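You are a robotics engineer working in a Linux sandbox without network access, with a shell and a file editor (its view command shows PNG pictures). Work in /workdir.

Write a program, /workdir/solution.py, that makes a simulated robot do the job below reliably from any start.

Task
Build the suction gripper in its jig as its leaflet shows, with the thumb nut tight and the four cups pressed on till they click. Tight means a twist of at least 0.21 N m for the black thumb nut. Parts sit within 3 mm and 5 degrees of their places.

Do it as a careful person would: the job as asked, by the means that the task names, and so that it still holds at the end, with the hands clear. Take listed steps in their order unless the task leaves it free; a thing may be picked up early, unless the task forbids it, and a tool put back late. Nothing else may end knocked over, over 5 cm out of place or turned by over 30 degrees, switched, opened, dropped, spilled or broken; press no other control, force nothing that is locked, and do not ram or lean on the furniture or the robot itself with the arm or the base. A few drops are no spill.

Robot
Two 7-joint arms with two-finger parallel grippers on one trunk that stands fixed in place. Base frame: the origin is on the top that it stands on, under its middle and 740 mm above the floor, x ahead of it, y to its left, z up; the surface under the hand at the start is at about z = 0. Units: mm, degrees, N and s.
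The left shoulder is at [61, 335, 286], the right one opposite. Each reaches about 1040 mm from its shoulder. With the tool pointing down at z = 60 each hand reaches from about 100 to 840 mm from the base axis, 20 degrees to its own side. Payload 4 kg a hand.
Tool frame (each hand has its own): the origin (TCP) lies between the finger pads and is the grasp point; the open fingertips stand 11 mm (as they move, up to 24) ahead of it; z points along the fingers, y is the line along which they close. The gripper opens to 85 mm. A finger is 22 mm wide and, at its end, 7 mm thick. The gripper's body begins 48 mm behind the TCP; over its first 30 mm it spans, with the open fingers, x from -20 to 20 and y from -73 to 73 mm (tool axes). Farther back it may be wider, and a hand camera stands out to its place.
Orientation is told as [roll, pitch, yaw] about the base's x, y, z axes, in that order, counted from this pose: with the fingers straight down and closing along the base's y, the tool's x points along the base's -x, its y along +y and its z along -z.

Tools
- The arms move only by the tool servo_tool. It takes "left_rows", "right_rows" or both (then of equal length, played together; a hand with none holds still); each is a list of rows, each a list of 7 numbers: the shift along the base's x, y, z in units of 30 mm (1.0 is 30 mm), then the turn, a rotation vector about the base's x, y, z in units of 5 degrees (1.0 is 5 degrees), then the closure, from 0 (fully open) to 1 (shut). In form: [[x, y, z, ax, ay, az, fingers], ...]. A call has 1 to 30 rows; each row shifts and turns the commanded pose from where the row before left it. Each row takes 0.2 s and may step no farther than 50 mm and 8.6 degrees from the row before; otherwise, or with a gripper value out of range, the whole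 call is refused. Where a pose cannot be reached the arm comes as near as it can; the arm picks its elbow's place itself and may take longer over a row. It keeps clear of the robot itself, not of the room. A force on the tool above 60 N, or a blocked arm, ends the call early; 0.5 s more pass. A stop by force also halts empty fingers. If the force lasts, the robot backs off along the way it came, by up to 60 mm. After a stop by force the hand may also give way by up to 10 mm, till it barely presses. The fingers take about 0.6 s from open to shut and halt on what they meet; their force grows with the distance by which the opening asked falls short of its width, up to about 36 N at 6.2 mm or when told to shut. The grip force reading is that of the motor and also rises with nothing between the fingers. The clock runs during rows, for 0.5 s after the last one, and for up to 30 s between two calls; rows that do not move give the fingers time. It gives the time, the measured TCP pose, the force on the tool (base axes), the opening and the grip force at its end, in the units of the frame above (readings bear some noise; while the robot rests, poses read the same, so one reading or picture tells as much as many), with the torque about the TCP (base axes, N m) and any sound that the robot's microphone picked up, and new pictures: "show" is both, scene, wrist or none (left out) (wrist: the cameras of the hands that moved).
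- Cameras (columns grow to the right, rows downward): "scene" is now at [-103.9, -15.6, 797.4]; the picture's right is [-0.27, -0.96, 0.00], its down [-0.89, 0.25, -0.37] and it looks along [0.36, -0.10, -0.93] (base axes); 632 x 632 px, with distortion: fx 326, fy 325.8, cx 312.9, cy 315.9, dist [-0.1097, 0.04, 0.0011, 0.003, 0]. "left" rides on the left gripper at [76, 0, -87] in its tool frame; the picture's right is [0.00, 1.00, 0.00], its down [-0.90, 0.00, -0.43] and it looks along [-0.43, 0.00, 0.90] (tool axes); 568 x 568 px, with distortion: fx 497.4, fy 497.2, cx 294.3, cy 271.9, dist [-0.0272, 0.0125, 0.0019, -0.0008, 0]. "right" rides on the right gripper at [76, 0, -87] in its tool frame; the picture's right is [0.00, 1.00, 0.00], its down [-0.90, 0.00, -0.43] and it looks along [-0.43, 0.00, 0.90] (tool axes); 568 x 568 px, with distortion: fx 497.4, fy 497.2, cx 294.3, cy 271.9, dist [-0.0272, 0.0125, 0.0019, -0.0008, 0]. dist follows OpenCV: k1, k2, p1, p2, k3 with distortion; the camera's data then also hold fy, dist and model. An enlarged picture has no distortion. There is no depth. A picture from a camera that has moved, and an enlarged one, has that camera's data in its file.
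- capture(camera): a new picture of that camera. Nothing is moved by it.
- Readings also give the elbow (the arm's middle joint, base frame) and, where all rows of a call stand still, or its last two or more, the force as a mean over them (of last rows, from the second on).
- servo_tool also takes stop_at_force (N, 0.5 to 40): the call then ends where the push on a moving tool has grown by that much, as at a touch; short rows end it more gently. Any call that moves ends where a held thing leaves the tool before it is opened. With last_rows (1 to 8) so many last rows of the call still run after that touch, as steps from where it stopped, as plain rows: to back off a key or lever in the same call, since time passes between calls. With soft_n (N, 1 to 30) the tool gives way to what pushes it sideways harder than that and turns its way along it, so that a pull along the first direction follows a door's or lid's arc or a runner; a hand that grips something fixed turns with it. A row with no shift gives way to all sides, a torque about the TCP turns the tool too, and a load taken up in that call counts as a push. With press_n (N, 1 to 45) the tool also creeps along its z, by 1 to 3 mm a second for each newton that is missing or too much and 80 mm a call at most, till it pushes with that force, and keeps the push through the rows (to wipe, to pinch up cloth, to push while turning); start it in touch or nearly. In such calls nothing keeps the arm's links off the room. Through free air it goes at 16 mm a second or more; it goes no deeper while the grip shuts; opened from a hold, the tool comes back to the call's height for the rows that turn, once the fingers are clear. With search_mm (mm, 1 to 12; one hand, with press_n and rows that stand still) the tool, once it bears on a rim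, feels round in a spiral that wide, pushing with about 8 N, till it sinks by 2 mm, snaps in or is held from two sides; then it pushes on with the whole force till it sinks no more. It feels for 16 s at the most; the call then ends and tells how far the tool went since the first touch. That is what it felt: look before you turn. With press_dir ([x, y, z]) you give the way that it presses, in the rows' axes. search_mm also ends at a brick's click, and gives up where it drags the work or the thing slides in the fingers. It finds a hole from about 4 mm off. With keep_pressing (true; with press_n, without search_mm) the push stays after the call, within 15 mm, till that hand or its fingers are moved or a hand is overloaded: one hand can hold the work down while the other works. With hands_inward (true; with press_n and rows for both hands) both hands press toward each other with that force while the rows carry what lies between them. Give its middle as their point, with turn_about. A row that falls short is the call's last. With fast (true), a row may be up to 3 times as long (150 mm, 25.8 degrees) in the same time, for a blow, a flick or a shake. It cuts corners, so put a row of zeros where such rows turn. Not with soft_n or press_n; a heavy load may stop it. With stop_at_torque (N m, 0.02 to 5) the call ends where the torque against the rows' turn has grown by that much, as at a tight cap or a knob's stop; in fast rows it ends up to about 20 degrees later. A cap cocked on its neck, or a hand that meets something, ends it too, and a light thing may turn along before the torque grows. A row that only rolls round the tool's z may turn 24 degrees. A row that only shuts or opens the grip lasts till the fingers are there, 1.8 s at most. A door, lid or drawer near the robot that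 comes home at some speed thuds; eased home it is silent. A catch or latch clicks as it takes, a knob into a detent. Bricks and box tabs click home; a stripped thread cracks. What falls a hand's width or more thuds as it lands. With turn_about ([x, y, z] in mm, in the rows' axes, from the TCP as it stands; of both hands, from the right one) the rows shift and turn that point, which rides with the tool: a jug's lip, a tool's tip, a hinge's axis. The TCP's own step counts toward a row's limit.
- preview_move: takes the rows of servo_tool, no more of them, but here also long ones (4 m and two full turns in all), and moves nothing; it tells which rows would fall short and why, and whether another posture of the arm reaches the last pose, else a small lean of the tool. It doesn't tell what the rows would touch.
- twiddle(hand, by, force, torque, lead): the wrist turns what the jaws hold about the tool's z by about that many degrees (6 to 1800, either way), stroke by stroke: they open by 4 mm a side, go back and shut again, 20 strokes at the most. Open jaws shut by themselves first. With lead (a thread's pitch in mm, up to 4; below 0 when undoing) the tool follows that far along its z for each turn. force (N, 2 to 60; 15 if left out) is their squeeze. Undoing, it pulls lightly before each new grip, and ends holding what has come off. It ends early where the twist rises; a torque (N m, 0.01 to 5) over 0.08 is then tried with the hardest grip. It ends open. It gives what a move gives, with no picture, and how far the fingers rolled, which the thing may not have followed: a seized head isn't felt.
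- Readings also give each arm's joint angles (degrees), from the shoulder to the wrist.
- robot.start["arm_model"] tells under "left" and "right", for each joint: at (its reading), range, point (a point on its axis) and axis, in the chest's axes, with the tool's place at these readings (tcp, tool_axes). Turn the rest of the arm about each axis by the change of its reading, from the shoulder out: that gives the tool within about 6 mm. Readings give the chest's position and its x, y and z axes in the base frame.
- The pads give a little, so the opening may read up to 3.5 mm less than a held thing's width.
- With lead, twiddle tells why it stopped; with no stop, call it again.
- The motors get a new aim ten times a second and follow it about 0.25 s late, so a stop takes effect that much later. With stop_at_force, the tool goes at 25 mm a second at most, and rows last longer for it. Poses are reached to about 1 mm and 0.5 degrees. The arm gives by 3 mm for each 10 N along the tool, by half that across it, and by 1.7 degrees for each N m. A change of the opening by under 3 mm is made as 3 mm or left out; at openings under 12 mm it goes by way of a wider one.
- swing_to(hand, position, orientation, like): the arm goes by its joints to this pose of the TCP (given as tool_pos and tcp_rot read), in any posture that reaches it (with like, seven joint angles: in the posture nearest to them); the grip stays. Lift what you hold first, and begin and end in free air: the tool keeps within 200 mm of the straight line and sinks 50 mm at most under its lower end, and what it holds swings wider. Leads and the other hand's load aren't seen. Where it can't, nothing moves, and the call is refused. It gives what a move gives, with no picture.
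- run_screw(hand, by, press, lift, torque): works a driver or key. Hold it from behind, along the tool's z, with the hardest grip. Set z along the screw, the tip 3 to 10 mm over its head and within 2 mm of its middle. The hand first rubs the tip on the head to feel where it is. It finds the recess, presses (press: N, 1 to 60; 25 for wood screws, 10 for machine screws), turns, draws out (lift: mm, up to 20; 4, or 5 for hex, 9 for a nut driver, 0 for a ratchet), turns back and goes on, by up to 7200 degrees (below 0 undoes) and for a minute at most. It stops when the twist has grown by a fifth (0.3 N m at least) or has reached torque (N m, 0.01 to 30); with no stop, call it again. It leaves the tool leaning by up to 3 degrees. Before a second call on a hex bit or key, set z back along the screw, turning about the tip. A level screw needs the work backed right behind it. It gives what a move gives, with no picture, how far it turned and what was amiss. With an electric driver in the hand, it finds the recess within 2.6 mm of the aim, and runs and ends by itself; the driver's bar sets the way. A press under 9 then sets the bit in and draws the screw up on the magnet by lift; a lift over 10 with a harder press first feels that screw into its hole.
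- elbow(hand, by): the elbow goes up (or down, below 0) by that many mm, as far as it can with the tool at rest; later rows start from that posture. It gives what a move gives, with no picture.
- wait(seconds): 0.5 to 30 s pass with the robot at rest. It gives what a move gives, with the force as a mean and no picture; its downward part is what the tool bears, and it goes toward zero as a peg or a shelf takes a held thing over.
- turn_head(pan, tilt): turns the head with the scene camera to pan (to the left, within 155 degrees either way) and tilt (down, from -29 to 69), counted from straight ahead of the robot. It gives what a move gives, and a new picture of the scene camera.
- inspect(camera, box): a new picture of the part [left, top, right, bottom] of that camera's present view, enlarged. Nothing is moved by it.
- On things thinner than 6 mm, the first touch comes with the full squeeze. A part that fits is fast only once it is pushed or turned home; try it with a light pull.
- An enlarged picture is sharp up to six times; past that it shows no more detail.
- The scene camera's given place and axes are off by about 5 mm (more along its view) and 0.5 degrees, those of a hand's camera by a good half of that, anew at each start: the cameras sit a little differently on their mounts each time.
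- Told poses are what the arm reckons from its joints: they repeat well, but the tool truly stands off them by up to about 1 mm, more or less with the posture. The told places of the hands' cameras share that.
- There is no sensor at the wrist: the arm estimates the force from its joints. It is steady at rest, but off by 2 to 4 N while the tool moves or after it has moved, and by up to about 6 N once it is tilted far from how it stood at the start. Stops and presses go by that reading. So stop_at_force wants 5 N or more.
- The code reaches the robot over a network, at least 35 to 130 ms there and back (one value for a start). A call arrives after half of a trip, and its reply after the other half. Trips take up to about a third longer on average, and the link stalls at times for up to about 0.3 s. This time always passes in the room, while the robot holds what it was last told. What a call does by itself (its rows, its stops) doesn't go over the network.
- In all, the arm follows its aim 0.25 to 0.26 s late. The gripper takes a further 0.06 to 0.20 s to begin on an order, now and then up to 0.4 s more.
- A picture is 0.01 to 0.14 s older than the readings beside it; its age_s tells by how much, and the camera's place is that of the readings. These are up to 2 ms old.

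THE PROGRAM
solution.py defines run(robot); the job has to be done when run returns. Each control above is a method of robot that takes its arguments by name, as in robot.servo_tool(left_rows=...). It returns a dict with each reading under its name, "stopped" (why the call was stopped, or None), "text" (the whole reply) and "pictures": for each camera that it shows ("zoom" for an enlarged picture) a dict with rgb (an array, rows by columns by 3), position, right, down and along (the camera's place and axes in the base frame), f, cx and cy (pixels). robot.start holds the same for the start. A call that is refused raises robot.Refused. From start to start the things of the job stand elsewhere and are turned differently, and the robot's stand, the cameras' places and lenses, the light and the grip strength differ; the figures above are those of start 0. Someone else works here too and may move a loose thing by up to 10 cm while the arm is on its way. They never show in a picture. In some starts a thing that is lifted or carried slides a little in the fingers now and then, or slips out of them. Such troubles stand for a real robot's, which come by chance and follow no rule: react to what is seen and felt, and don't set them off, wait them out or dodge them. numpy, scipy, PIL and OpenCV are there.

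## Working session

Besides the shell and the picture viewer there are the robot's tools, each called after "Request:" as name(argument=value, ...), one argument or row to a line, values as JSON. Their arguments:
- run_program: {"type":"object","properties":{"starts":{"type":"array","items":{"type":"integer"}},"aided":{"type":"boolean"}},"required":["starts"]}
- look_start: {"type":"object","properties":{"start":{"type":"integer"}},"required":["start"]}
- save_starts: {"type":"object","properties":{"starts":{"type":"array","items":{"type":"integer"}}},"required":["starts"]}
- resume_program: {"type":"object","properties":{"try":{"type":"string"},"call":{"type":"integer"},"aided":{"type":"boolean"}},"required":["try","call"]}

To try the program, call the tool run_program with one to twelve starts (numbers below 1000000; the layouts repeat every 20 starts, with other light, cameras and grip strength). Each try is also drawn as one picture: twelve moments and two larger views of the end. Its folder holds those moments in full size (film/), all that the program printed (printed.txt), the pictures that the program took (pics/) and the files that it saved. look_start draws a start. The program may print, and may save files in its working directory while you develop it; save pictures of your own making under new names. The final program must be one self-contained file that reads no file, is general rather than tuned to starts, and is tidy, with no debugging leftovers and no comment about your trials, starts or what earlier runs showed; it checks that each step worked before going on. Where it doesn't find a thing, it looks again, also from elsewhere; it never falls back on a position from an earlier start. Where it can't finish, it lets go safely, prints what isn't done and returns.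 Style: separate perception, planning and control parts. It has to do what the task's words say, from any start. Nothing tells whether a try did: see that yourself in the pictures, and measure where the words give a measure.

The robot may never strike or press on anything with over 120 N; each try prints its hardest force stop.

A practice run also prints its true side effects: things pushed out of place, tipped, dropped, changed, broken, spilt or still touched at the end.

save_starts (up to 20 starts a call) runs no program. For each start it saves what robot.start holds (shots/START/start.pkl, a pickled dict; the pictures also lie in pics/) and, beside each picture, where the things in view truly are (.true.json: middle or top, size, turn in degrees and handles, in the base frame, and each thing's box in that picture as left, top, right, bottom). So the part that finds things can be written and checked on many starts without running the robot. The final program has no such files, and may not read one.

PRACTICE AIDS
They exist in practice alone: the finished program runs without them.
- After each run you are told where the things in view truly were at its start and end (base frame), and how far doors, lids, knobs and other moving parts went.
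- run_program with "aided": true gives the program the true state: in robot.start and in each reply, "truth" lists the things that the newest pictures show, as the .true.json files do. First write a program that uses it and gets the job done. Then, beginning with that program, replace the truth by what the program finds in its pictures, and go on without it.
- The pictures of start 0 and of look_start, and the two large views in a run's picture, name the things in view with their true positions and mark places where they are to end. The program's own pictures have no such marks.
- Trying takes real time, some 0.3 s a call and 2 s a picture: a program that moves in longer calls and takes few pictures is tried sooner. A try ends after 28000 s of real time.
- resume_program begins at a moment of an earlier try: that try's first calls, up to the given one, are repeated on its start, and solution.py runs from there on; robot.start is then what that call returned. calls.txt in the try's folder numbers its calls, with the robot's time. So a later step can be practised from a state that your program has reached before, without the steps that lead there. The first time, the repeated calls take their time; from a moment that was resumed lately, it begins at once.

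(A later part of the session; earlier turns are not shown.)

```bash
cd /workdir && cat src/20_view.py
```

```text
# =============================================================================
# Perception
# =============================================================================

BENCH_X, BENCH_Y = (-40.0, 620.0), (-620.0, 620.0)
SEARCH_RADIUS = 75.0    # round a place that a hand's camera examines
LEAST_GUESS, LEAST_AGAIN, LEAST_IN_HAND = 0.2, 0.3, 0.31
LEAST_LOCATED, SURELY_LOCATED = 0.48, 0.78


def blurred(image, sigma):
    return cv2.GaussianBlur(image.astype(np.float32), (0, 0), sigma)


def sampled(image, pixels):
    """The image's values at an array of pixels of three axes."""
    pixels = pixels.astype(np.float32)
    return cv2.remap(image, pixels[..., 0], pixels[..., 1], cv2.INTER_LINEAR,
                     borderMode=cv2.BORDER_REPLICATE)


def round_kernel(radius):
    size = 2 * max(1, round(radius)) + 1
    return cv2.getStructuringElement(cv2.MORPH_ELLIPSE, (size, size))


def bench_warmth(warmths):
    """The coldest of a picture's common hues, which is the bench's under any colour cast."""
    counts, steps = np.histogram(warmths, np.arange(-0.56, 0.3, 0.02))
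    counts = gaussian_filter1d(counts.astype(float), 1.0)
    first = np.argmax(counts > 0.1 * counts.max())
    return steps[first + counts[first:first + 11].argmax()] + 0.01


class View:
    """A picture without distortion, its camera's pose, and a mask of what is hidden in it."""

    def __init__(self, rgb, pose, focal, centre):
        self.rgb, self.pose, self.focal, self.centre = rgb, pose, focal, np.array(centre, float)
        self.hidden = np.zeros(rgb.shape[:2], bool)
        self.blockers = []

    @classmethod
    def of(cls, picture, correction=np.eye(4)):
        pose = np.eye(4)
        pose[:3] = np.column_stack([picture[key] for key in ("right", "down", "along", "position")])
        return cls(picture["rgb"], rigid(pose) @ correction, picture["f"], (picture["cx"], picture["cy"]))

    def bare(self, offset=np.eye(4)):
        """The same picture with nothing masked, from a camera that is moved by offset."""
        return View(self.rgb, offset @ self.pose, self.focal, self.centre)

    def shrunk(self, factor):
        size = [round(n * factor) for n in self.rgb.shape[1::-1]]
        factor = size[0] / self.rgb.shape[1]
        small = View(cv2.resize(self.rgb, size, interpolation=cv2.INTER_AREA), self.pose,
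                     self.focal * factor, (self.centre + 0.5) * factor - 0.5)
        small.hidden = cv2.resize(self.hidden.astype(np.uint8), size) > 0
        return small

    @property
    def eye(self):
        return self.pose[:3, 3]

    def pixels_of(self, in_camera):
        return self.focal * in_camera[..., :2] / np.maximum(in_camera[..., 2:], 1.0) + self.centre

    def project(self, points):
        return self.pixels_of(apply(inv(self.pose), points))

    def point_at(self, pixels, height):
        """Where the sight through each pixel meets a level plane."""
        level = (np.asarray(pixels, float) - self.centre) / self.focal
        sight = level @ self.pose[:3, :2].T + self.pose[:3, 2]
        return self.eye + sight * (height - self.eye[2]) / np.minimum(sight[..., 2:], -1e-3)

    def scale_at(self, point):
        """Pixels to the mm."""
        return self.focal / max(apply(inv(self.pose), point)[2], 1.0)

    def looked_up(self, mask, pixels):
        """The mask's value at each pixel; false outside the picture."""
        pixels = np.rint(pixels).astype(int)
        inside = np.clip(pixels, 2, np.array(mask.shape[::-1]) - 3)
        return mask[inside[..., 1], inside[..., 0]] & np.all(inside == pixels, -1)

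    def shows(self, pixels):
        return self.looked_up(~self.hidden, pixels)

    def silhouette(self, pieces, pose):
        mask = np.zeros(self.hidden.shape, np.uint8)
        for piece in pieces:
            pixels = np.clip(self.project(apply(pose, piece)), -20000, 20000)
            cv2.fillConvexPoly(mask, cv2.convexHull(np.rint(pixels * 8).astype(np.int32)), 1, shift=3)
        return mask

    def hiding(self, pieces, pose, margin=3):
        """The same view with a body's outline masked."""
        other = copy.copy(self)
        other.hidden = self.hidden | (cv2.dilate(self.silhouette(pieces, pose), round_kernel(margin)) > 0)
        return other

    def without(self, things, margin=3):
        view = self
        for thing in things:
            view = view.hiding(thing.kind.shape.pieces, thing.pose, margin)
        return view

    def among(self, things):
        """The same view, knowing that these things hide what lies behind them."""
        other = copy.copy(self)
        other.blockers = things
        return other

    @cached_property
    def tones(self):
        """The picture on a scale on which its grain is about even."""
        return blurred(20 * np.sqrt(self.rgb + 8.0), 0.6)

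    @cached_property
    def edge_field(self):
        """At each pixel twice the angle of the edge there, as a vector as long as it is clear."""
        image = blurred(self.tones, 0.7)
        dx, dy = (cv2.Sobel(image, cv2.CV_32F, *order, scale=1 / 8) for order in ((1, 0), (0, 1)))
        xx, yy, xy = (blurred(product.sum(2), 0.7) for product in (dx * dx, dy * dy, dx * dy))
        grain = 6 * np.median(xx + yy) + 8
        return np.dstack([yy - xx, -2 * xy]) / (xx + yy + grain)[..., None]

    @cached_property
    def colours(self):
        """Masks of the kit's colours, judged against the blue of the bench around."""
        light = np.log(blurred(self.rgb, 1.0) + 6)
        warmth = light[..., 0] - light[..., 2]
        green = light[..., 1] - (light[..., 0] + light[..., 2]) / 2
        greyish = np.abs(green - 0.03) < 0.12
        bench = greyish & (np.abs(warmth - bench_warmth(warmth[greyish])) < 0.08)
        reach = self.rgb.shape[0] / 20
        weight = blurred(bench, reach) + 1e-3

        def over_bench(channel):
            mean = channel[bench].mean() if bench.any() else 0.0
            return channel - mean - blurred((channel - mean) * bench, reach) / weight

        warmth, green, level = over_bench(warmth), over_bench(green), over_bench(light.mean(2))
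        plain = (np.abs(green) < 0.12) & (warmth > -0.1) & (warmth < 0.6)
        masks = {"red": (warmth > 0.7) & (green < -0.14),
                 "brass": (warmth > 0.6) & (green > 0.08),
                 "blue": warmth < -0.45,
                 "dark": plain & (level < -0.25) & ((warmth > 0.1) | (level < -0.7)),
                 "pale": plain & (level > -0.45) & ((warmth > 0.11) | (level > 0.3))}
        masks["any"] = (np.any(list(masks.values()), 0) | (warmth > 0.2) | (np.abs(green) > 0.15))
        return masks

    def edges_of(self, shape, pose):
        """A shape's edge points in sight: in its own frame, as pixels, and their pixel normals."""
        points, directions = shape.edges(apply(inv(pose), self.eye))
        for other in self.blockers:
            free = other.kind.shape.in_sight(apply(inv(other.pose) @ pose, points),
                                             apply(inv(other.pose), self.eye), -0.5)
            points, directions = points[free], directions[free]
        pixels = self.project(apply(pose, points))
        along = self.project(apply(pose, points + 0.01 * directions)) - pixels
        along /= norm(along, axis=1, keepdims=True) + 1e-12
        return points, pixels, np.column_stack([along[:, 1], -along[:, 0]])


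def doubled(normals):
    """Edge directions in the form of the edge field."""
    x, y = normals.T
    return np.column_stack([y * y - x * x, -2 * x * y])


def nearest_edges(view, pixels, normals, reach):
    """For each pixel the step along its normal to the likeliest edge, and that edge's strength."""
    steps = np.arange(-reach - 3, reach + 3.01, 0.5)
    line = pixels[:, None] + steps[:, None] * normals[:, None]
    beside = np.column_stack([-normals[:, 1], normals[:, 0]])[:, None]
    profile = np.mean([sampled(view.tones, line + side * beside) for side in range(-2, 3)], 0)
    slope = 2 * norm(gaussian_filter1d(profile, 1.5, axis=1, order=1), axis=2)
    is_peak = (slope >= np.roll(slope, 1, 1)) & (slope > np.roll(slope, -1, 1)) & (np.abs(steps) <= reach)
    merit = np.sqrt(np.maximum(slope - 2, 0)) * is_peak * np.exp(-0.5 * (steps / (0.6 * reach)) ** 2)
    rows, best = np.arange(len(pixels)), merit.argmax(1).clip(1, len(steps) - 2)
    before, at, after = (slope[rows, best + k] for k in (-1, 0, 1))
    fraction = 0.25 * (before - after) / np.minimum(before - 2 * at + after, -1e-6)
    return steps[best] + fraction, np.where(merit[rows, best] > 0, at, 0.0)


def fit_edges(views, shape, placed, spread, reaches):
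    """The parameters at which a shape's edges lie on those of the pictures.

    placed(parameters) gives the shape's pose for each view; spread is how far each
    parameter is expected to stray from 0, and reaches the search widths in pixels.
    """
    spread = np.array(spread, float)
    scaled = np.zeros(len(spread))
    for reach in reaches:
        matches = []
        for index, (view, pose) in enumerate(zip(views, placed(scaled * spread))):
            points, pixels, normals = view.edges_of(shape, pose)
            seen = view.shows(pixels)
            if seen.any():
                points, pixels, normals = points[seen], pixels[seen], normals[seen]
                steps, strength = nearest_edges(view, pixels, normals, reach)
                matches.append((index, points, pixels + steps[:, None] * normals, normals,
                                np.minimum(strength / 12, 1.0)))
        if not matches:
            break

        def misfit(trial):
            poses = placed(trial * spread)
            return np.concatenate([((views[i].project(apply(poses[i], points)) - goal) * normals).sum(1)
                                   for i, points, goal, normals, _ in matches])

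        error = misfit(scaled)
        slopes = np.column_stack([(misfit(scaled + 1e-4 * unit) - error) / 1e-4
                                  for unit in np.eye(len(spread))])
        trust = np.concatenate([match[4] for match in matches])
        step = np.zeros(len(spread))
        for attempt in range(6):
            tolerance = reach * (0.25 if attempt else 0.6)
            weighted = slopes.T * trust / (1 + ((error + slopes @ step) / tolerance) ** 2) / 10
            step = -np.linalg.solve(weighted @ slopes + np.eye(len(spread)), weighted @ error + scaled)
        scaled += step
    return scaled * spread


def edge_support(view, shape, pose):
    """How well the picture bears out a shape's edges, from 0 to 1; hidden ones count a little."""
    _, pixels, normals = view.edges_of(shape, pose)
    seen = view.shows(pixels)
    if not seen.any():
        return 0.0
    agreement = (sampled(view.edge_field, pixels[None, seen])[0] * doubled(normals[seen])).sum()
    return float(agreement / max(seen.sum(), 0.5 * len(seen)))


ON_BENCH = (8.0, 8.0, 0.0, 0.0, 0.0, 8.0)
ANYHOW = (6.0, 6.0, 6.0, 12.0, 12.0, 12.0)


def refined(views, thing, spread=ON_BENCH, reach=2.5, axes=np.eye(4)):
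    """The thing with its pose fitted to the pictures.

    It may shift along and turn about the given axes by about spread; reach is in mm.
    """
    shape, frame = thing.kind.shape, axes.copy()
    frame[:3, 3] = thing.middle
    inside = inv(frame) @ thing.pose
    widest = max(reach * views[0].scale_at(thing.middle), 3.0)
    reaches = [widest, *np.geomspace(widest, 2.0, 5), 2.0]
    change = fit_edges(views, shape, lambda six: [frame @ twist(six) @ inside] * len(views), spread, reaches)
    pose = frame @ twist(change) @ inside
    return Thing(thing.kind, pose, np.mean([edge_support(view, shape, pose) for view in views]))


def colour_shares(view, thing):
    """The share of a thing's outline that has its colour, and that share of a band around it."""
    body = view.silhouette(thing.kind.shape.pieces, thing.pose)
    scale = view.scale_at(thing.middle)
    band = cv2.dilate(body, round_kernel(5 * scale)) > cv2.dilate(body, round_kernel(2 * scale))
    regions = (body > 0) & ~view.hidden, band & ~view.hidden
    return [view.colours[thing.kind.colour][region].sum() / (region.sum() + 1) for region in regions]


def best_first(things):
    return sorted(things, key=lambda thing: -thing.score)


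class Matcher:
    """Compares things of one kind with a coarse copy of a view, at many shifts at once.

    The edges and the colour of known things don't count.
    """

    def __init__(self, view, kind, place, known=()):
        scale = view.scale_at(place)
        self.view = coarse = view.shrunk(1.1 / scale) if scale > 1.5 else view
        explained = coarse.hidden.astype(np.uint8)
        for thing in known:
            _, pixels, normals = coarse.among(known).edges_of(thing.kind.shape, thing.pose)
            strokes = pixels[:, None] + np.array([[[-1.5], [1.5]]]) * normals[:, None, ::-1] * (-1, 1)
            cv2.polylines(explained, list(np.rint(strokes.clip(-9999, 9999)).astype(np.int32)), False, 1, 2)
        alike = coarse.without([thing for thing in known if thing.kind.colour == kind.colour], 1)
        self.layers = np.dstack([coarse.edge_field * (explained == 0)[..., None],
                                 coarse.colours[kind.colour] & ~alike.hidden]).astype(np.float32)

    def likeness(self, thing, offsets):
        """How like the picture the thing is, when shifted by each of the offsets."""
        view, shape, scale = self.view, thing.kind.shape, self.view.scale_at(thing.middle)
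        _, pixels, normals = view.edges_of(shape, thing.pose)
        middle = view.project(thing.middle)
        steps = np.rint(view.project(thing.middle + offsets) - middle).astype(int)
        play, near = np.abs(steps).max(), np.abs(pixels - middle).max(1) < len(self.layers)
        if max(play, np.abs(middle).max() / 2) > len(self.layers) or not near.any():
            return np.zeros(len(offsets))
        pixels, normals = pixels[near], normals[near]
        half = int(np.abs(pixels - middle).max() + 5 * scale + 2)
        corner = np.rint(middle).astype(int) - half
        patch = View(np.zeros((2 * half + 1, 2 * half + 1, 3)), view.pose, view.focal, view.centre - corner)
        body = patch.silhouette(shape.pieces, thing.pose)
        band = cv2.dilate(body, round_kernel(4 * scale)) - body
        edges = np.zeros(body.shape + (2,), np.float32)
        columns, rows = (np.rint(pixels).astype(int) - corner).T
        np.add.at(edges, (rows, columns), doubled(normals) / len(pixels))
        template = np.dstack([blurred(edges, 0.8), 0.5 * (body / body.sum() - band / band.sum())])
        window = cv2.warpAffine(self.layers, np.column_stack([np.eye(2), play - corner]),
                                (len(body) + 2 * play,) * 2, flags=cv2.INTER_NEAREST)
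        scores = cv2.matchTemplate(window, template.astype(np.float32), cv2.TM_CCORR)
        return scores[steps[:, 1] + play, steps[:, 0] + play]


def slid_to_match(matchers, thing, offsets):
    """The thing, shifted by that offset at which the pictures are most like it."""
    scores = np.mean([matcher.likeness(thing, offsets) for matcher in matchers], 0)
    best = np.argmax(scores - 1e-6 * norm(offsets, axis=1))
    return Thing(thing.kind, shift(*offsets[best]) @ thing.pose, scores[best])


def level_offsets(radius):
    return grid(span(radius, 0.9), span(radius, 0.9), [0.0])


def found_near(view, kind, poses, radius, known=()):
    """The best fit of a kind within radius of any of these poses, on their level."""
    matchers, offsets = [Matcher(view, kind, apply(poses[0], kind.shape.middle), known)], level_offsets(radius)
    rough = best_first(slid_to_match(matchers, Thing(kind, pose), offsets) for pose in poses)[0]
    best = refined([view.among(known)], rough)
    inside, around = colour_shares(view.without([other for other in known if other.kind is not JIG]), best)
    on_its_colour = kind.colour == JIG.colour and best.bottom > 5
    best.score = best.score if on_its_colour else (2 * best.score + inside - around) / 3
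    return best


def found_again(view, thing, others, play):
    """A known thing as a new picture shows it, or None if it isn't within play of its place."""
    kind, middle = thing.kind, thing.middle
    step = kind.yaw_step or (10.0 if 10 < tilt(thing.pose) < 170 else 0.0)
    poses = [shift(*middle) @ turn(z=yaw) @ shift(*-middle) @ thing.pose
             for yaw in (span(2 * step, step) if step else [0])]
    near = [other for other in others if other.kind is JIG or norm(other.middle - middle) < 130]
    seen = found_near(view, kind, poses, 2 * play, near)
    least_score = kind.least_score if tilt(thing.pose) < 1 and thing.bottom < 1 else LEAST_AGAIN
    return seen if seen.score > least_score and norm(seen.middle - middle) < play else None


def in_all_attitudes(kind, place):
    """A part with its middle at a place, in the attitudes that it may have after a fall."""
    if kind in BARS:
        leans = list(product((0, 45, 90, 180, 270, 315), (0, 17))) + [(0, 35), (180, 35)]
    elif kind is HUB:
        leans = [(0, 0)] + [lean for angle in (22, 50, 90) for lean in ((angle, 0), (0, angle))]
        leans += [(90, 22), (90, -22), (90, 68), (90, 112), (112, 0), (0, 112), (18, 18), (18, -18)]
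    else:
        leans = [(0, angle) for angle in (0, 22, 45, 68, 90, 112, 135, 158, 180) if angle < 100 or kind is not DISC]
    things = []
    for roll, pitch in leans:
        count = 200 / kind.yaw_step if kind.yaw_step else 24 * math.sin(math.radians(pitch))
        for yaw in np.linspace(0, 360, max(round(count), 1), endpoint=False):
            attitude = turn(z=yaw) @ turn(y=pitch) @ turn(x=roll)
            things.append(Thing(kind, shift(*place) @ attitude @ shift(*-kind.shape.middle)))
    return things


def unlike(things, count):
    """The best few things that differ clearly in place or attitude."""
    kept = []
    for thing in best_first(things):
        axes = [0, 2] if thing.kind.yaw_step else [2]
        if len(kept) < count and all(norm(thing.middle - other.middle) > 10
                                     or norm((thing.pose - other.pose)[:3, axes]) > 0.6 for other in kept):
            kept.append(thing)
    return kept


def guesses_round(view, kind, place, known):
    """Rough poses in which one picture may show a part near a place, likeliest first."""
    matchers, offsets = [Matcher(view, kind, place, known)], level_offsets(SEARCH_RADIUS)
    guesses = unlike([slid_to_match(matchers, thing, offsets) for thing in in_all_attitudes(kind, place)], 8)
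    return [guess for guess in guesses if guess.score > LEAST_GUESS]


def plausibility(thing, known):
    """1 for a thing that rests on the bench or on something known, and is in the place of neither.

    It is less for one that may lie on another part, and 0 for one that can't be there.
    """
    is_borne = thing.bottom < 4.0
    for other in known:
        is_twin = other.kind is thing.kind and norm(other.middle - thing.middle) < 6
        swallows = other.share_within(thing, 2.0) > (0.4 if thing.kind is CUP else 0.03)    # a cup takes a pin
        if is_twin or swallows or thing.share_within(other, 2.0) > 0.03:
            return 0.0
        is_borne |= thing.share_within(other, -4.0) + other.share_within(thing, -4.0) > 0
    return (thing.bottom > -3.0) * (1.0 if is_borne else 0.8 * (thing.bottom < 35.0))


def located(views, guesses, known):
    """The part that several views show at or near one of the guesses, or None."""
    kind = guesses[0].kind
    matchers = [Matcher(view, kind, guesses[0].middle, known) for view in views]
    views = [view.among(known) for view in views]

    def fitted(guess):
        thing = refined(views, refined(views, guess, ANYHOW, 4.0), ANYHOW, 2.0)
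        coloured = max(colour_shares(view, thing)[0] for view in views) > 0.35
        thing.score *= coloured * plausibility(thing, known)
        return thing

    def at_its_depth(guess):
        sight = (views[0].eye - guess.middle) / (views[0].eye - guess.middle)[2]
        steps = grid(span(3.0, 1.0), span(3.0, 1.0), np.arange(-4.0, 65.0, 1.5) - guess.bottom)
        return slid_to_match(matchers, guess, steps * (1, 1, 0) + steps[:, 2:] * sight)

    rough = [at_its_depth(guess) for guess in guesses]
    fits = best_first(map(fitted, rough))
    if fits[0].score > SURELY_LOCATED:
        return fits[0]
    place = (fits if fits[0].score > LEAST_LOCATED else best_first(rough))[0].middle
    offsets = grid(span(12.0, 1.0), span(12.0, 1.0), span(12.0, 2.0))
    closer = unlike([slid_to_match(matchers, thing, offsets) for thing in in_all_attitudes(kind, place)], 6)
    best = best_first(fits + [fitted(guess) for guess in closer])[0]
    return best if best.score > LEAST_LOCATED else None


def colour_spots(view, kind):
    """The places where a patch of the kind's colour has about its width, likeliest first."""
    scale = view.scale_at(view.point_at(np.array(view.hidden.shape[::-1]) / 2, 0.0))
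    mask = cv2.medianBlur((view.colours[kind.colour] & ~view.hidden).astype(np.uint8), 3)
    if kind.colour != "brass":
        mask = cv2.morphologyEx(mask, cv2.MORPH_CLOSE, round_kernel((4 + kind.girth / 8) * scale))
    depth = blurred(cv2.distanceTransform(mask, cv2.DIST_L2, 5), 1.0)
    rows, columns = np.nonzero((depth >= cv2.dilate(depth, np.ones((7, 7)))) & (depth > 2))
    places = view.point_at(np.column_stack([columns, rows]), kind.shape.middle[2])
    girths = depth[rows, columns] / [view.scale_at(place) for place in places]
    oddness = np.abs(np.log(girths / kind.girth))
    spots = []
    for index in np.argsort(oddness):
        if oddness[index] < 0.6 and all(norm(places[index] - spot) > 25 for spot in spots):
            spots.append(places[index])
    return spots


def on_bench(place):
    return BENCH_X[0] < place[0] < BENCH_X[1] and BENCH_Y[0] < place[1] < BENCH_Y[1]


def found_anywhere(view, kind, count):
    """Up to count upright things of a kind in the picture, best first."""
    yaws = np.arange(0, 180, kind.yaw_step or 180)
    radius = 40 if kind in BARS else 0.2 * kind.girth + 15
    found = []
    for spot in filter(on_bench, colour_spots(view, kind)):
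        if sum(thing.score > kind.least_score + 0.15 for thing in found) >= count:
            break
        thing = found_near(view, kind, [flat(spot[0], spot[1], yaw) for yaw in yaws], radius)
        if thing.score > kind.least_score:
            found = distinct(found + [thing])
    return found[:count]


def distinct(things):
    """The things, best first, without those that overlap a better one."""
    kept = []
    for thing in best_first(things):
        if all(thing.share_within(other, -1.0) < 0.1 for other in kept):
            kept.append(thing)
    return kept


def camera_correction(views, jig):
    """How a hand camera truly sits and where the jig is, from pictures of the jig from several sides."""
    def placed(values):
        pose = jig.pose @ twist(values[6:])
        return [view.pose @ inv(twist(values[:6])) @ inv(view.pose) @ pose for view in views]

    spread = [3.0] * 3 + [0.3] * 3 + [10.0, 10.0, 0.0, 0.15, 0.15, 3.0]
    values = fit_edges(views, JIG.shape, placed, spread, [18, 14, 10, 7, 5, 4, 3, 2.5, 2])
    support = min(edge_support(view, JIG.shape, pose) for view, pose in zip(views, placed(values)))
    return twist(values[:6]), Thing(JIG, jig.pose @ flat(*values[6:8], values[11]), support)


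def is_same(known, seen):
    """Whether the head, which tells only upright things and those roughly, sees a known thing."""
    return (known.kind is seen.kind and tilt(known.pose) < 5 and norm(known.middle - seen.middle) < 10
            and (not known.kind.yaw_step or abs(wrap(heading(known.pose) - heading(seen.pose), 180)) < 10))


def is_in_place(views, expected, others):
    seen = refined([view.among(others) for view in views], expected, (1.5, 1.5, 2.0, 2.0, 2.0, 2.0))
    return seen.score > 0.35 and norm(seen.middle - expected.middle) < 3.0 and tilt(seen.pose) < 5.0


def clutter_in(view):
    """Points on whatever else stands on the bench: low things, and boards that lean back at its far side."""
    step = 5.0
    xs, ys = np.arange(BENCH_X[0], BENCH_X[1] + 100, step), np.arange(*BENCH_Y, step)
    cells = grid(xs, ys, [0.0]).reshape(len(xs), len(ys), 3)
    foreign = view.colours["any"] & ~view.hidden
    taken, yellow = (view.looked_up(mask, view.project(cells)).astype(np.uint8)
                     for mask in (foreign, view.colours["brass"]))
    floor_line = cv2.dilate(cv2.morphologyEx(yellow, cv2.MORPH_OPEN, np.ones((17, 1))), np.ones((31, 1)))
    taken = cv2.morphologyEx(taken & ~floor_line, cv2.MORPH_OPEN, np.ones((3, 3)))
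    _, labels, sizes, _ = cv2.connectedComponentsWithStats(taken)
    is_board = (sizes[labels, cv2.CC_STAT_AREA] * step ** 2 > 120 ** 2) & (taken > 0) & (cells[..., 0] > 380)
    points = [np.zeros((0, 3))]
    standing = cells[(taken > 0) & ~is_board]
    for height in np.arange(5, 60, 10):
        standing = standing[view.looked_up(foreign, view.project(standing + height * UP))]
        points.append(standing + height * UP)
    columns = np.flatnonzero(is_board.any(0))
    if len(columns):
        feet = cells[median_filter(is_board.argmax(0)[columns], 15, mode="nearest"), columns]
        points += [feet + height * np.array([0.5, 0.0, 1.0]) for height in np.arange(0, 280, 8)]
    return np.vstack(points)


def unseen_in(views):
    """Places on the bench, 10 mm apart, that none of the views shows."""
    places = grid(np.arange(*BENCH_X, 10.0), np.arange(*BENCH_Y, 10.0), [5.0])
    return places[~np.any([view.shows(view.project(places)) for view in views], 0)]


def things_in(views, wanted):
    """The things that the views show, up to the count that is wanted of each kind."""
    things = []
    for kind, count in wanted.items():
        found = []
        for view in views:
            if sum(thing.score > kind.least_score + 0.2 for thing in found) < count:
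                found = distinct(found + found_anywhere(view.without(things, 4), kind, count))[:count]
        things += found
    return things


STEADY_IN_HAND = (1.0, 0.4, 0.3, 0.1, 0.1, 0.5)
SLID_IN_HAND = (3.5, 0.4, 3.5, 0.3, 5.0, 0.5)


def fitted_in_hand(view, tool, load, opening):
    """A held thing's pose in the tool's frame; it is taken as slid only where that fits clearly better."""
    squeeze = np.diag([1.0, min((opening + 1.5) / 32, 1.0) if load.kind is CUP else 1.0, 1.0, 1.0])
    pad = finger_reach(opening) - 6.0

    def fitted(x, z, swing, spread, reach):
        slide = shift(x, 0.0, z + pad) @ turn(y=swing) @ shift(z=-pad)
        thing = refined([view], load.moved(tool @ squeeze @ slide), spread, reach, tool)
        return Thing(load.kind, rigid(inv(tool @ squeeze) @ thing.pose), thing.score)

    steady = fitted(0, 0, 0, STEADY_IN_HAND, 3.0)
    slides = [(0, 0), (0, 6), (0, -6), (6, 0), (-6, 0)]
    swings = (0, -12, 12, -25, 25, -45, 45) if steady.score < 0.4 else (0,)
    slid = best_first(fitted(*slide, swing, SLID_IN_HAND, 4.0) for slide, swing in product(slides, swings))[0]
    has_moved = norm(slid.skin - load.skin, axis=1).max() > 2.5
    return slid if has_moved and slid.score > steady.score + 0.08 else steady
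```

```bash
cd /workdir && sed -n 1,330p src/30_plan.py
```

```text
# =============================================================================
# Planning
# =============================================================================

@dataclass(frozen=True, eq=False)
class Grip:
    """Where the pads meet a part: at the frame's origin, closing along its y."""
    frame: np.ndarray
    width: float
    face: np.ndarray        # points of the part, 1 mm apart, that a pad can bear on
    cost: float


def grip_at(frame, width, across, heights, cost=0.0):
    """A grip on a face that spans these ranges of the frame's x and z."""
    face = grid(np.arange(across[0], across[1] + 0.5), [0.0], np.arange(heights[0], heights[1] + 0.5))
    return Grip(frame, width, apply(frame, face), cost + width / 10)


def all_round(width, height, heights):
    return [grip_at(flat(0, 0, yaw, height), width, (0, 0), np.subtract(heights, height))
            for yaw in range(0, 360, 15)]


def on_its_side(kind, height):
    """Grips by the ends or aslant, which get a round part away from what it has rolled against."""
    grips = []
    for slant, cost in ((90, 10.0), (30, 55.0), (60, 55.0), (120, 55.0), (150, 55.0)):
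        frame = shift(z=height) @ turn(x=slant)
        _, across, along = apply(inv(frame), kind.shape.skin).T
        across = across[np.abs(along) < 11]
        middle = frame @ shift(y=(across.min() + across.max()) / 2)
        grips.append(grip_at(middle, np.ptp(across), (-2, 2), (-2, 2), cost))
    return grips


def along_bar(*distances):
    """Grips beside a bar's notch: across its width, and across its thickness for one on its side."""
    grips = []
    for distance, end, yaw in product(distances, (1, -1), (0, 180)):
        cost = (distance - distances[0]) / 2
        grips.append(grip_at(flat(end * distance, 0, yaw, 10.5), 22.0, (-10, 10), (-10, 3), cost))
        grips.append(grip_at(flat(end * distance, 0, yaw, 7.0) @ turn(x=90), 14.0, (-10, 10), (-10, 10), cost))
    return grips


GRIPS = {
    HUB: [grip_at(flat(0, 0, yaw, 18.0), width, (-20, 20), (-17, 4))
          for width, yaw in ((42, 0), (42, 180), (56, 90), (56, 270))],
    HOLDER: all_round(20.0, 19.0, (1, 21)) + all_round(20.0, 13.0, (1, 21))[::12] + on_its_side(HOLDER, 11.0),
    LONG_ARM: along_bar(41.0, 55.0, 68.0),
    SHORT_ARM: along_bar(36.0, 52.0),
    DISC: all_round(34.0, 10.5, (1, 8)) + on_its_side(DISC, 4.5),
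    NUT: all_round(28.0, 12.0, (5, 13)) + on_its_side(NUT, 8.0),
    CUP: all_round(32.0, 18.0, (13, 29)) + on_its_side(CUP, 17.0),
}


@dataclass(frozen=True, eq=False)
class Step:
    """A part's place in the jig."""
    kind: Kind
    seat: np.ndarray
    entry: float            # how far above its seat it first meets anything
    rest: float = 0.0       # and how far above it a light push leaves it

    @property
    def is_fastened(self):
        return self.kind in (NUT, CUP)

    def covers(self, other):
        shape, (x, y, z) = self.kind.shape, (inv(self.seat) @ other.seat)[:3, 3]
        return z < 0 and abs(x) < shape.high[0] and abs(y) < shape.high[1]


STEPS = ([Step(HUB, flat(0, 0, 0, 10), 7.0)]
         + [Step(HOLDER, flat(x, y, 0, 10), 8.0) for x, y in RING_PLACES]
         + [Step(LONG_ARM, flat(0, 0, 0, 32), 39.0), Step(SHORT_ARM, flat(0, 0, 90, 32), 36.0),
            Step(DISC, flat(0, 0, 0, 46), 25.0), Step(NUT, flat(0, 0, 0, 55), 16.0, 7.5)]
         + [Step(CUP, flat(x, y, 0, 46), 10.0, 2.0) for x, y in RING_PLACES])

OPEN_BY = (18.0, 9.0)   # the opening beyond a part's width on the way down to it, roomy and tight
RELEASE_BY = 10.0       # and on the way up from it
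PITCHES = range(-60, 41, 10)    # of the tool at a grasp
PAD_OFFSETS = ((0.0, 0.0), (0.0, 3.0), (6.0, 0.0), (-6.0, 0.0))     # aside and up
BITE = 8.0              # how far the fingertips go past a grip's point
FLOOR_GAP = 2.5         # under the fingertips
LOOK_HEIGHT = 90.0      # above a grasp, for the first look
LAST_STRETCH = 30.0     # and for the second
VIEW_DISTANCE = 150.0   # of the TCP from a place that it examines
CARRY_HEIGHT = 88.0     # of a carried part's underside
HOVER_GAP = 6.0         # above a part's entry, for the last look
LEAST_CLEARANCE = 1.5
EASY_GRASP = 62.0       # a grasp that costs more is a last resort


@dataclass
class Route:
    poses: list
    postures: list = None   # the joint angles at each pose, if the arm is to go by its joints


class Reach:
    """One arm's kinematics, near enough to plan with."""

    UPPER_ARM, FOREARM, HAND = 420.8, 314.4, 309.5
    NEAREST, FARTHEST = 262.0, 712.0    # of the wrist from the shoulder
    MOST_BEND, MOST_ROLL = 106.0, 148.0  # of the last two joints
    ARM_RANGE = ((-175, -126, -175, 5), (175, 126, 175, 142))

    def __init__(self, shoulder):
        self.shoulder = np.array(shoulder, float)
        self.side = side = 1 if shoulder[1] > 0 else -1
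        self.senses = np.array([-side, 1, side, 1, side, 1, side])

    def to_wrist(self, tool):
        return tool[:3, 3] - self.HAND * tool[:3, 2] - self.shoulder

    def bearing(self, tool):
        x, y, _ = self.to_wrist(tool)
        return math.degrees(math.atan2(y, x))

    def roll(self, tool):
        """The angle of the last joint for a tool that is about upright."""
        return wrap(180 + self.side * (self.bearing(tool) - heading(tool)))

    def upright_at(self, place, roll):
        """The upright tool pose at a place with the last joint at this angle, or as near as is easy."""
        return tool_pose(place, self.bearing(tool_pose(place)) + self.side * (180 - np.clip(roll, -135, 135)))

    def in_the_aisle(self, y, height, roll):
        """An upright pose between the robot's stands and the leaflets, where the hand can turn freely."""
        return self.upright_at((300.0, np.clip(y, self.shoulder[1] - 580, self.shoulder[1] + 580), height), roll)

    def tool_at(self, posture):
        a, b, c, d, e, f, g = posture * self.senses
        return (flat(*self.shoulder[:2], a, self.shoulder[2]) @ turn(y=b) @ flat(0, 0, c, self.UPPER_ARM)
                @ turn(y=d) @ flat(0, 0, e, self.FOREARM) @ turn(y=f) @ flat(0, 0, g + 180, self.HAND))

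    def posture(self, tool):
        """The joint angles for a pose, with the elbow up and the forearm twisted least."""
        (x, y, z), upper, fore = self.to_wrist(tool), self.UPPER_ARM, self.FOREARM
        elbow = math.acos(min(max((x * x + y * y + z * z - upper ** 2 - fore ** 2) / (2 * upper * fore), -1), 1))
        lift = math.atan2(math.hypot(x, y), z) - math.atan2(fore * math.sin(elbow), upper + fore * math.cos(elbow))
        bearing, lift, elbow = np.degrees([math.atan2(y, x), lift, elbow])
        hand = turn(y=-lift - elbow) @ turn(z=-bearing) @ tool
        swivel = wrap(math.degrees(math.atan2(hand[1, 2], hand[0, 2])), 180)
        hand = turn(z=-swivel) @ hand
        bend, roll = np.degrees(np.arctan2([hand[0, 2], -hand[1, 0]], [hand[2, 2], -hand[1, 1]]))
        return np.array([bearing, lift, 0.0, elbow, swivel, bend, roll]) * self.senses

    def strain(self, *tools):
        """The cost of the worst of the poses: 0 for an easy one, infinite out of reach."""
        worst = 0.0
        for tool in tools:
            stretch, (swivel, bend, roll) = norm(self.to_wrist(tool)), np.abs(self.posture(tool)[4:])
            if not self.NEAREST < stretch < self.FARTHEST or bend > self.MOST_BEND or roll > self.MOST_ROLL:
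                return math.inf
            worst = max(worst, max(roll - 110, 0) / 8 + max(300 - stretch, stretch - 670, 0) / 8
                        + max(20 - bend, 0) / 4 + (swivel / 35) ** 2)
        return worst

    def glide(self, start, goal, start_roll=None, lag=1.0):
        """Poses between two about upright ones that keep off the shoulder and the last joint's stop.

        With a lag over 1 the tool turns late on the way, under 1 early.
        """
        rolls = [self.roll(start), self.roll(goal)]
        if start_roll is not None:
            rolls[0] = start_roll + wrap(rolls[0] - start_roll)
        yaws = [self.bearing(tool) + self.side * (180 - roll) for tool, roll in zip((start, goal), rolls)]
        leans = [rotation_vector(turn(z=-yaw) @ tool @ TOOL_DOWN) for tool, yaw in zip((start, goal), yaws)]
        count = int(max(norm(goal[:3, 3] - start[:3, 3]) / 40,
                        math.hypot(yaws[1] - yaws[0], norm(leans[1] - leans[0])) / 7.5)) + 1
        poses = []
        for done in np.arange(1, count) / count:
            turned = done ** lag if lag >= 1 else 1 - (1 - done) ** (1 / lag)
            tool = (shift(*(start[:3, 3] + done * (goal[:3, 3] - start[:3, 3])))
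                    @ turn(z=yaws[0] + turned * (yaws[1] - yaws[0]))
                    @ turn(*(leans[0] + turned * (leans[1] - leans[0]))) @ TOOL_DOWN)
            poses.append(self.off_the_shoulder(tool))
        return poses + [goal]

    def off_the_shoulder(self, tool):
        wrist = self.to_wrist(tool)
        wanted = math.sqrt(max(self.NEAREST ** 2 - wrist[2] ** 2, 0.0))
        return shift(*(wrist[:2] * max(wanted / norm(wrist[:2]) - 1, 0.0))) @ tool

    def swing(self, start, posture, goals, bow=0.0):
        """The route through the goals on which the wrist's joints turn evenly and the TCP bows upward."""
        route = Route([], [])
        for goal in goals:
            change = self.posture(goal) - posture
            count = int(np.abs(change / (15, 15, 15, 15, 20, 15, 30)).max()) + 1
            for done in np.arange(1, count) / count:
                place = start[:3, 3] + done * (goal[:3, 3] - start[:3, 3]) + bow * math.sin(math.pi * done) * UP
                route.postures.append(self.brought_to(place, posture + done * change))
                route.poses.append(self.tool_at(route.postures[-1]))
            start, posture = goal, posture + change
            route.poses.append(start)
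            route.postures.append(posture)
        return route

    def brought_to(self, place, posture):
        """The nearest posture with the same wrist angles that has the TCP at a place."""
        def miss(arm):
            return np.r_[self.tool_at(np.r_[arm, posture[4:]])[:3, 3] - place, (arm - posture[:4]) * (1, 1, 3, 1)]

        arm = least_squares(miss, np.clip(posture[:4], *self.ARM_RANGE), bounds=self.ARM_RANGE).x
        return np.r_[arm, posture[4:]]


BODY_CORNERS = np.vstack([grid(*box.T) for box in hand_boxes(20.0)[:3]])


def body_height(tool):
    """How far the gripper's body and its camera are above the bench."""
    return apply(tool, BODY_CORNERS)[:, 2].min()


class Room:
    """Points on everything that a hand and its load have to keep clear of."""

    def __init__(self, clouds):
        self.points = np.vstack(clouds)
        self.tree = cKDTree(self.points)

    def hand_clearance(self, tool, opening):
        near = self.points[self.tree.query_ball_point(apply(tool, (0, 0, -150)), 230.0)]
        inside = apply(inv(tool), near)
        gaps = [norm(np.maximum(low - inside, 0) + np.maximum(inside - high, 0), axis=1).min(initial=50.0)
                for low, high in hand_boxes(opening)]
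        return min(*gaps, body_height(tool))

    def grasp_clearance(self, plan):
        """The least gap round the hand on its way down to a plan's grasp, and as it shuts there."""
        gap = self.hand_clearance(plan.grasp, plan.grip.width - 4)
        for height in np.linspace(0.0, LOOK_HEIGHT, 4):
            gap = gap and min(gap, self.hand_clearance(backed_off(plan.grasp, height), plan.opening))
        return gap

    def load_clearance(self, thing):
        return float(min(self.tree.query(thing.skin, distance_upper_bound=50.0)[0].min(), 50.0))

    def route_clearance(self, poses, opening, load=None):
        """The least gap on a route, under 0 the more it touches; load is a thing in the tool's frame."""
        gaps = [self.hand_clearance(tool, opening) for tool in poses]
        if load is not None:
            gaps += [min(self.load_clearance(thing), thing.bottom) for thing in map(load.moved, poses)]
        return min(gaps) - 2.0 * sum(gap <= 0 for gap in gaps)


class Bench:
    """What is known of where things are, and of the steps that are done."""

    def __init__(self, shoulders):
        self.stands = MAST_FOOT + [MAST]
        for x, y, z in shoulders:
            self.stands += [column_points(x, y, POST_RADIUS, 0.0, z - JOINT_RADIUS),
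                            column_points(x, y, JOINT_RADIUS, z - JOINT_RADIUS, z + JOINT_RADIUS)]
        self.clutter = np.zeros((0, 3))
        self.unseen = np.zeros((0, 3))      # places, 10 mm apart, that the head doesn't see
        self.jig = None
        self.loose, self.done = [], []
        self.lost = []      # parts that have gone from where they were last known to be
        self.failed = []    # the kind, hand and grasp of each move that went wrong

    def at_seat(self, step):
        return Thing(step.kind, self.jig.pose @ step.seat)

    @property
    def seated(self):
        return [self.at_seat(step) for step in self.done]

    @property
    def known(self):
        return [self.jig] + self.seated + self.loose

    @property
    def to_do(self):
        return [step for step in STEPS if step not in self.done]

    @property
    def unsecured(self):
        """The steps that are done, but whose parts could still be knocked out."""
        return [step for step in self.done
                if not step.is_fastened and not any(other.covers(step) for other in self.done)]

    def out_of_place(self, steps, views):
        """Those of the steps whose parts the views don't show in their seats."""
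        return [step for step in steps if not is_in_place(
            views, self.at_seat(step), [self.jig] + [self.at_seat(other) for other in self.done if other is not step])]

    def wanted(self):
        """How many parts of each kind are still to go in, the easiest to tell first."""
        kinds = [step.kind for step in self.to_do]
        return {kind: kinds.count(kind) for kind in (CUP, HOLDER, LONG_ARM, SHORT_ARM, NUT, HUB, DISC)}

    def has_loose(self, kind):
        return any(thing.kind is kind for thing in self.loose)

    def lacks(self, kind):
        return sum(thing.kind is kind for thing in self.loose) < self.wanted()[kind]

    def lose(self, thing):
        self.loose = [other for other in self.loose if other is not thing]
        self.lost.append(thing)

    def add(self, thing):
        """Notes a part that was found; one that is about upright on the bench is so exactly."""
        if thing is not None:
            thing = squared(thing)
            if tilt(thing.pose) < 6 and thing.bottom < 3 and not self.is_over_jig(thing.skin):
                thing.pose = flat(*thing.pose[:2, 3], heading(thing.pose))
            self.loose.append(thing)
            self.lost = [other for other in self.lost if self.lacks(other.kind)]

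    def last_places(self, kind):
        """Where parts of a kind were lost, the latest first."""
        return [thing.middle * (1, 1, 0) + 15 * UP for thing in self.lost[::-1] if thing.kind is kind]

    def leads(self, kind, news, spots):
        """Places to look for a part: where one has turned up or was lost, patches of its colour, the jig."""
        places = news + self.last_places(kind)
        if len(places) > len(news):
            spots = sorted(spots, key=lambda spot: norm(spot - places[len(news)]))[:4]
            spots += list(apply(self.jig.pose, [(45, 0, 20), (-45, 0, 20), (0, 0, 60)]))
            places += sorted(spots, key=lambda spot: norm(spot - places[len(news)]))
```

```bash
cd /workdir && sed -n 331,640p src/30_plan.py
```

```text
        return [place for index, place in enumerate(places)
                if index < len(news) or all(norm(place - other) > 35 for other in places[:index])]

    def lost_at(self, kind, place):
        return [thing for thing in self.lost if thing.kind is kind and norm((thing.middle - place)[:2]) < 20]

    def on_its_pin(self, step):
        """The loose part, if there is one, that sits on the stud or pin to which a step fastens it."""
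        for thing in self.loose:
            miss = thing.middle - self.at_seat(step).middle
            if thing.kind is step.kind and tilt(thing.pose) < 10 and norm(miss[:2]) < 3 and miss[2] < step.rest + 3:
                return thing
        return None

    def is_over_jig(self, points):
        return np.all(np.abs(apply(inv(self.jig.pose), points)[..., :2]) < JIG.shape.high[:2], -1).any()

    def to_move(self, kind):
        """Groups of loose parts to take: first those on the jig or on each other, then those of a kind.

        While none of the kind is known, the toppled parts stand for it, as one may hide it.
        """
        strays = [thing for thing in self.loose if thing.bottom > 4 or self.is_over_jig(thing.skin)]
        due = ([thing for thing in best_first(self.loose) if thing.kind is kind]
               or [thing for thing in self.loose if tilt(thing.pose) > 5])
        groups = sorted(strays, key=lambda thing: -thing.bottom), sorted(due, key=turns_to_upright)
        return [group + self.neighbours(group) for group in groups if group]

    def neighbours(self, things):
        room = Room([thing.skin for thing in things])
        gaps = {other: room.load_clearance(other) for other in self.loose if other not in things}
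        return sorted((other for other in gaps if gaps[other] < 45), key=gaps.get)

    def doubt(self, kind, hand, grasp):
        """The cost of a grasp for being like those that went wrong."""
        changes = [inv(grasp) @ tool for other, its_hand, tool in self.failed if (other, its_hand) == (kind, hand)]
        return sum(18.0 if norm(change[:3, 3]) < 25 and np.trace(change) > 3.85 else 3.0 for change in changes)

    def room(self, but=None):
        return Room([thing.skin for thing in self.known if thing is not but] + self.stands + [self.clutter])

    def over_jig(self, reach, roll, height=190.0):
        return reach.upright_at(self.jig.pose[:3, 3] + height * UP, roll)

    def routes(self, reach, start, posture, goal):
        """Ways to a pose, the most direct first; a hand that leans or is turned over goes by its joints."""
        height, roll = max(160.0, start[2, 3], goal[2, 3]), posture[6]
        ends = (start, roll), (goal, reach.posture(goal)[6])
        detours = [[reach.in_the_aisle(tool[1, 3], height, angle) for tool, angle in ends],
                   [self.over_jig(reach, angle, height) for _, angle in ends]]
        if max(lean(start), lean(goal)) < 13 and abs(posture[4]) < 70 and posture[5] > 0:
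            yield from (Route(reach.glide(start, goal, roll, lag)) for lag in (1.0, 3.0, 1 / 3))
            yield from (Route(reach.glide(start, a, roll) + reach.glide(a, b) + reach.glide(b, goal))
                        for a, b in detours)
        yield from (reach.swing(start, posture, [goal], bow) for bow in (30.0, 100.0))
        yield from (reach.swing(start, posture, [*detour, goal], 30.0) for detour in detours)

    def route(self, reach, start, posture, goal, opening, load=None):
        """The first roomy way to a pose, else the roomiest, and its least gap."""
        room, best = self.room(), None
        enough = min(room.route_clearance([start, goal], opening, load) - 1, 15.0)
        for route in self.routes(reach, start, posture, goal):
            gap = room.route_clearance(route.poses, opening, load)
            if best is None or gap > best[1] + 1:
                best = route, gap
            if gap > enough:
                break
        return best

    def free_spots(self, room):
        """Places on the bench round the jig that are well apart, roomiest first."""
        places = grid(np.arange(160.0, 440.0, 15.0), self.jig.pose[1, 3] + span(255.0, 15.0), [8.0])
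        gaps, spots = room.tree.query(places)[0], []
        for index in np.argsort(-gaps):
            if gaps[index] > 35 and all(norm(places[index] - spot) > 40 for spot in spots):
                spots.append(places[index])
        return spots[:20]

    def sweep(self, kind, stagger):
        """Places that cover the bench, first those near a lost part and those that the head doesn't see."""
        places = grid(np.arange(25.0, 560.0, 130.0), self.jig.pose[1, 3] + span(520.0, 130.0), [15.0])
        places[:, :2] += stagger
        lost = self.last_places(kind)

        def remoteness(place):
            unseen = np.count_nonzero(np.abs(self.unseen - place).max(1) < 65)
            return min(norm(place - other) for other in lost or [self.jig.middle]) - 30 * math.sqrt(unseen)

        return lost[:2] + sorted(filter(on_bench, places), key=remoteness)


def crowding(clearance):
    """The cost of a small gap."""
    return math.inf if clearance < LEAST_CLEARANCE else max(14.0 - clearance, 0.0) ** 2 / 5


def cheapest_first(options, further_cost, limit=math.inf):
    """The items of (cost, item) pairs under a limit, by their whole cost; its dear part is reckoned late."""
    queue = [(cost, True, index) for index, (cost, _) in enumerate(options)]
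    heapq.heapify(queue)
    while queue and queue[0][0] < limit:
        cost, is_partial, index = heapq.heappop(queue)
        if is_partial:
            heapq.heappush(queue, (cost + further_cost(options[index][1]), False, index))
        else:
            yield options[index][1]


def viewpoints(place, reach, room):
    """Up to three tool poses from which a hand's camera sees a place from different sides."""
    options, chosen = [], []
    for yaw, pitch in product(range(0, 360, 20), (0, -20, 15, -40)):
        tool = tool_pose(place, yaw, pitch) @ shift(z=-VIEW_DISTANCE)
        cost = reach.strain(tool) + abs(pitch) / 5
        if cost < math.inf and room.hand_clearance(tool, 85.0) > 20:
            options.append((cost, tool, apply(tool, HAND_CAMERA)))
    for _ in options[:3]:
        chosen.append(min(options, key=lambda option: option[0] - min(
            [norm(option[2] - other[2]) for other in chosen], default=0.0) / 8))
    return sorted((tool for _, tool, _ in chosen), key=reach.roll)


def turns_to_upright(thing):
    """How many quarter turns in the fingers a part needs to be upright."""
    if thing.kind in BARS and abs(thing.pose[2, 1]) > 0.7:
        return 2
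    quarters = round(tilt(thing.pose) / 90)
    return quarters % 2 if thing.kind is DISC else quarters


def squared(thing):
    """The same part, with a pose whose y axis is level if it is round, and right side up if it is the disc."""
    pose = thing.pose
    if thing.kind is DISC and pose[2, 2] < 0:
        pose = pose @ shift(z=DISC.shape.high[2]) @ turn(x=180)
    if not thing.kind.yaw_step:
        pose = pose @ turn(z=math.degrees(math.atan2(pose[2, 1], pose[2, 0])))
    return Thing(thing.kind, pose, thing.score)


def rests(kind, grip):
    """The part as it can lie on the bench with a grip's closing line level."""
    things = [Thing(kind, turn(y=angle) @ inv(grip.frame)) for angle in (0, 90, 180, 270)]
    return [thing.moved(shift(*-thing.middle[:2], -thing.bottom))
            for thing in things if abs(wrap(tilt(thing.pose), 90)) < 1]


def tip_height(tool, width):
    """How far the fingertips are above the bench, also once they have let go of something this wide."""
    spread = width / 2 + 16
    return apply(tool, grid((-11, 11), (-spread, spread), [finger_reach(width)]))[:, 2].min()


def held(thing, grip, pitch, rest=None, aside=0.0, lift=0.0):
    """A part as a grip holds it, in the tool's frame; the tool leans by pitch about its closing line.

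    The pads' middles pass the grip's point by aside. The fingertips keep off the floor, also
    where the part is to rest, and by lift more.
    """
    frame, tip = thing.pose @ grip.frame, finger_reach(grip.width)
    slope = math.degrees(math.asin(np.clip(frame[2, 1], -1, 1)))
    tool = (shift(*frame[:3, 3]) @ turn(z=heading(frame)) @ turn(x=slope) @ turn(y=-pitch) @ TOOL_DOWN
            @ shift(aside, 0.0, BITE - tip))
    load = inv(tool) @ thing.pose
    for lying, extra in ((thing, lift), (rest or thing, 0.0)):
        tool = lying.pose @ inv(load)
        lack = lying.bottom + FLOOR_GAP - tip_height(tool, grip.width)
        load = inv(raised(tool, max(lack, 0.0) + extra)) @ lying.pose
    return Thing(thing.kind, load)


def contact(load, grip):
    """About how many mm of a held part the pads bear on; what lies near their rim counts less."""
    x, _, z = apply(load.pose, grip.face).T
    depth = np.minimum(11 - np.abs(x), 18 - np.abs(z - finger_reach(grip.width) + 18))
    return np.clip(depth / 4, 0, 1).sum()


def backed_off(grasp, height=LOOK_HEIGHT):
    """A pose on the way from a grasp: straight up at first, then back along the fingers."""
    rise = min(height, LAST_STRETCH)
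    return raised(grasp, rise) @ shift(z=(height - rise) / grasp[2, 2])


def carrying(tool, load):
    """The same pose at the height at which a load is carried; a bar's far end may droop."""
    return raised(tool, CARRY_HEIGHT + 20.0 * (load.kind in BARS) - load.moved(tool).bottom)


def alike_poses(kind, pose):
    """The poses in which a part is the same as in this one."""
    return [pose @ turn(z=yaw) for yaw in range(0, 360, 180 if kind.yaw_step else 15)]


@dataclass
class Plan:
    """How one hand takes a part, and where the part then goes."""
    hand: str
    thing: Thing
    grip: Grip
    load: Thing             # the part in the tool's frame
    opening: float          # on the way down
    rest: Thing             # the part as it is to lie, at the origin
    goal: np.ndarray = None
    step: Step = None       # the step that this does, if the goal is a seat

    @property
    def grasp(self):
        return self.thing.pose @ inv(self.load.pose)


class Planner:
    """Finds ways to move one part, among all else that is on the bench."""

    def __init__(self, bench, reaches, ready_hand, but=None):
        self.bench, self.reaches, self.ready_hand = bench, reaches, ready_hand
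        self.room = bench.room(but)
        self.spots = bench.free_spots(self.room)

    def grasps(self, thing, turns, limit):
        """The ways to take a part that let it be set down so many turns from upright, easiest first."""
        options, itself = [], Room([thing.skin])
        for grip in GRIPS[thing.kind]:
            slope = abs((thing.pose @ grip.frame)[2, 1])
            wanted = [rest for rest in rests(thing.kind, grip) if turns_to_upright(rest) == turns]
            for rest, pitch, (aside, lift) in product(wanted if slope < 0.6 else [], PITCHES, PAD_OFFSETS):
                load = held(thing, grip, pitch, rest, aside, lift)
                grasp, release = thing.pose @ inv(load.pose), rest.pose @ inv(load.pose)
                touch = contact(load, grip)
                if touch < 2.5 or lean(release) > 65:
                    continue
                out_of_sight = thing.kind in BARS and load.middle[0] < 0
                cost = (0.4 * (abs(pitch) + lean(release)) + 30 * slope + 0.7 * abs(aside) + 3 * lift
                        + 3 * max(7 - touch, 0) + grip.cost + crowding(body_height(release))
                        + 50 * out_of_sight)
                for hand, reach in self.reaches.items():
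                    effort = (reach.strain(grasp, backed_off(grasp)) + abs(reach.roll(grasp)) / 100
                              + 2.0 * (hand != self.ready_hand) + self.bench.doubt(thing.kind, hand, grasp))
                    options += [(cost + effort + OPEN_BY[0] - margin,
                                 Plan(hand, thing, grip, load, grip.width + margin, rest)) for margin in OPEN_BY]

        def tightness(plan):
            fits = itself.hand_clearance(plan.grasp, plan.opening) > LEAST_CLEARANCE
            return crowding(self.room.grasp_clearance(plan)) if fits else math.inf

        return cheapest_first(options, tightness, limit)

    def goals(self, plan, poses, on_bench=False):
        """The poses to which a plan's load can be brought, easiest first."""
        reach, load, options = self.reaches[plan.hand], plan.load, []
        for pose in poses:
            tool = pose @ inv(load.pose)
            cost = reach.strain(tool)
            if cost < math.inf:
                cost = max(cost, reach.strain(carrying(tool, load)))
                options.append((cost + abs(reach.roll(tool) - reach.roll(plan.grasp)) / 100, pose))

        def tightness(pose):
            gap = self.room.hand_clearance(pose @ inv(load.pose), plan.grip.width + RELEASE_BY)
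            if not on_bench:
                return crowding(gap + 4.0)
            return crowding(gap / 1.5 - 2.0) + crowding(self.room.load_clearance(Thing(load.kind, pose)) / 3 - 1.0)

        return cheapest_first(options, tightness)

    def seats(self, plan, step):
        return self.goals(plan, alike_poses(step.kind, self.bench.at_seat(step).pose))

    def places(self, plan):
        """The poses on the bench in which a plan's load can be set down."""
        poses = [flat(x, y, yaw) @ plan.rest.pose for x, y, _ in self.spots for yaw in range(0, 360, 20)]
        return self.goals(plan, poses, on_bench=True)

    def seatings(self, thing, step, limit):
        """The ways to bring a part straight to its seat."""
        if thing.kind is step.kind and tilt(thing.pose) < 20:
            for plan in self.grasps(thing, 0, limit):
                if lean(inv(plan.load.pose)) < 25:
                    plan.goal, plan.step = next(self.seats(plan, step), None), step
                    if plan.goal is not None:
                        yield plan

    def shifts(self, thing, turns, limit):
        """The ways to lay a part on a free spot so many turns from upright, such that it can be turned on."""
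        for plan in islice(self.grasps(thing, turns, limit), 12):
            for goal in islice(self.places(plan), 12):
                if turns == 0 or self.can_turn(squared(Thing(thing.kind, goal)), turns - 1, limit - 5):
                    plan.goal = goal
                    yield plan
                    break

    def can_turn(self, thing, turns, limit):
        return any(next(self.places(plan), None) is not None for plan in islice(self.grasps(thing, turns, limit), 3))

    def ways(self, thing, step, limit):
        """Plans for a part, first those that get it farthest: to its seat, more upright, or just aside."""
        thing.pose = squared(thing).pose
        yield from self.seatings(thing, step, limit)
        for turns in range(turns_to_upright(thing) + 1):
            yield from self.shifts(thing, turns, limit)
```

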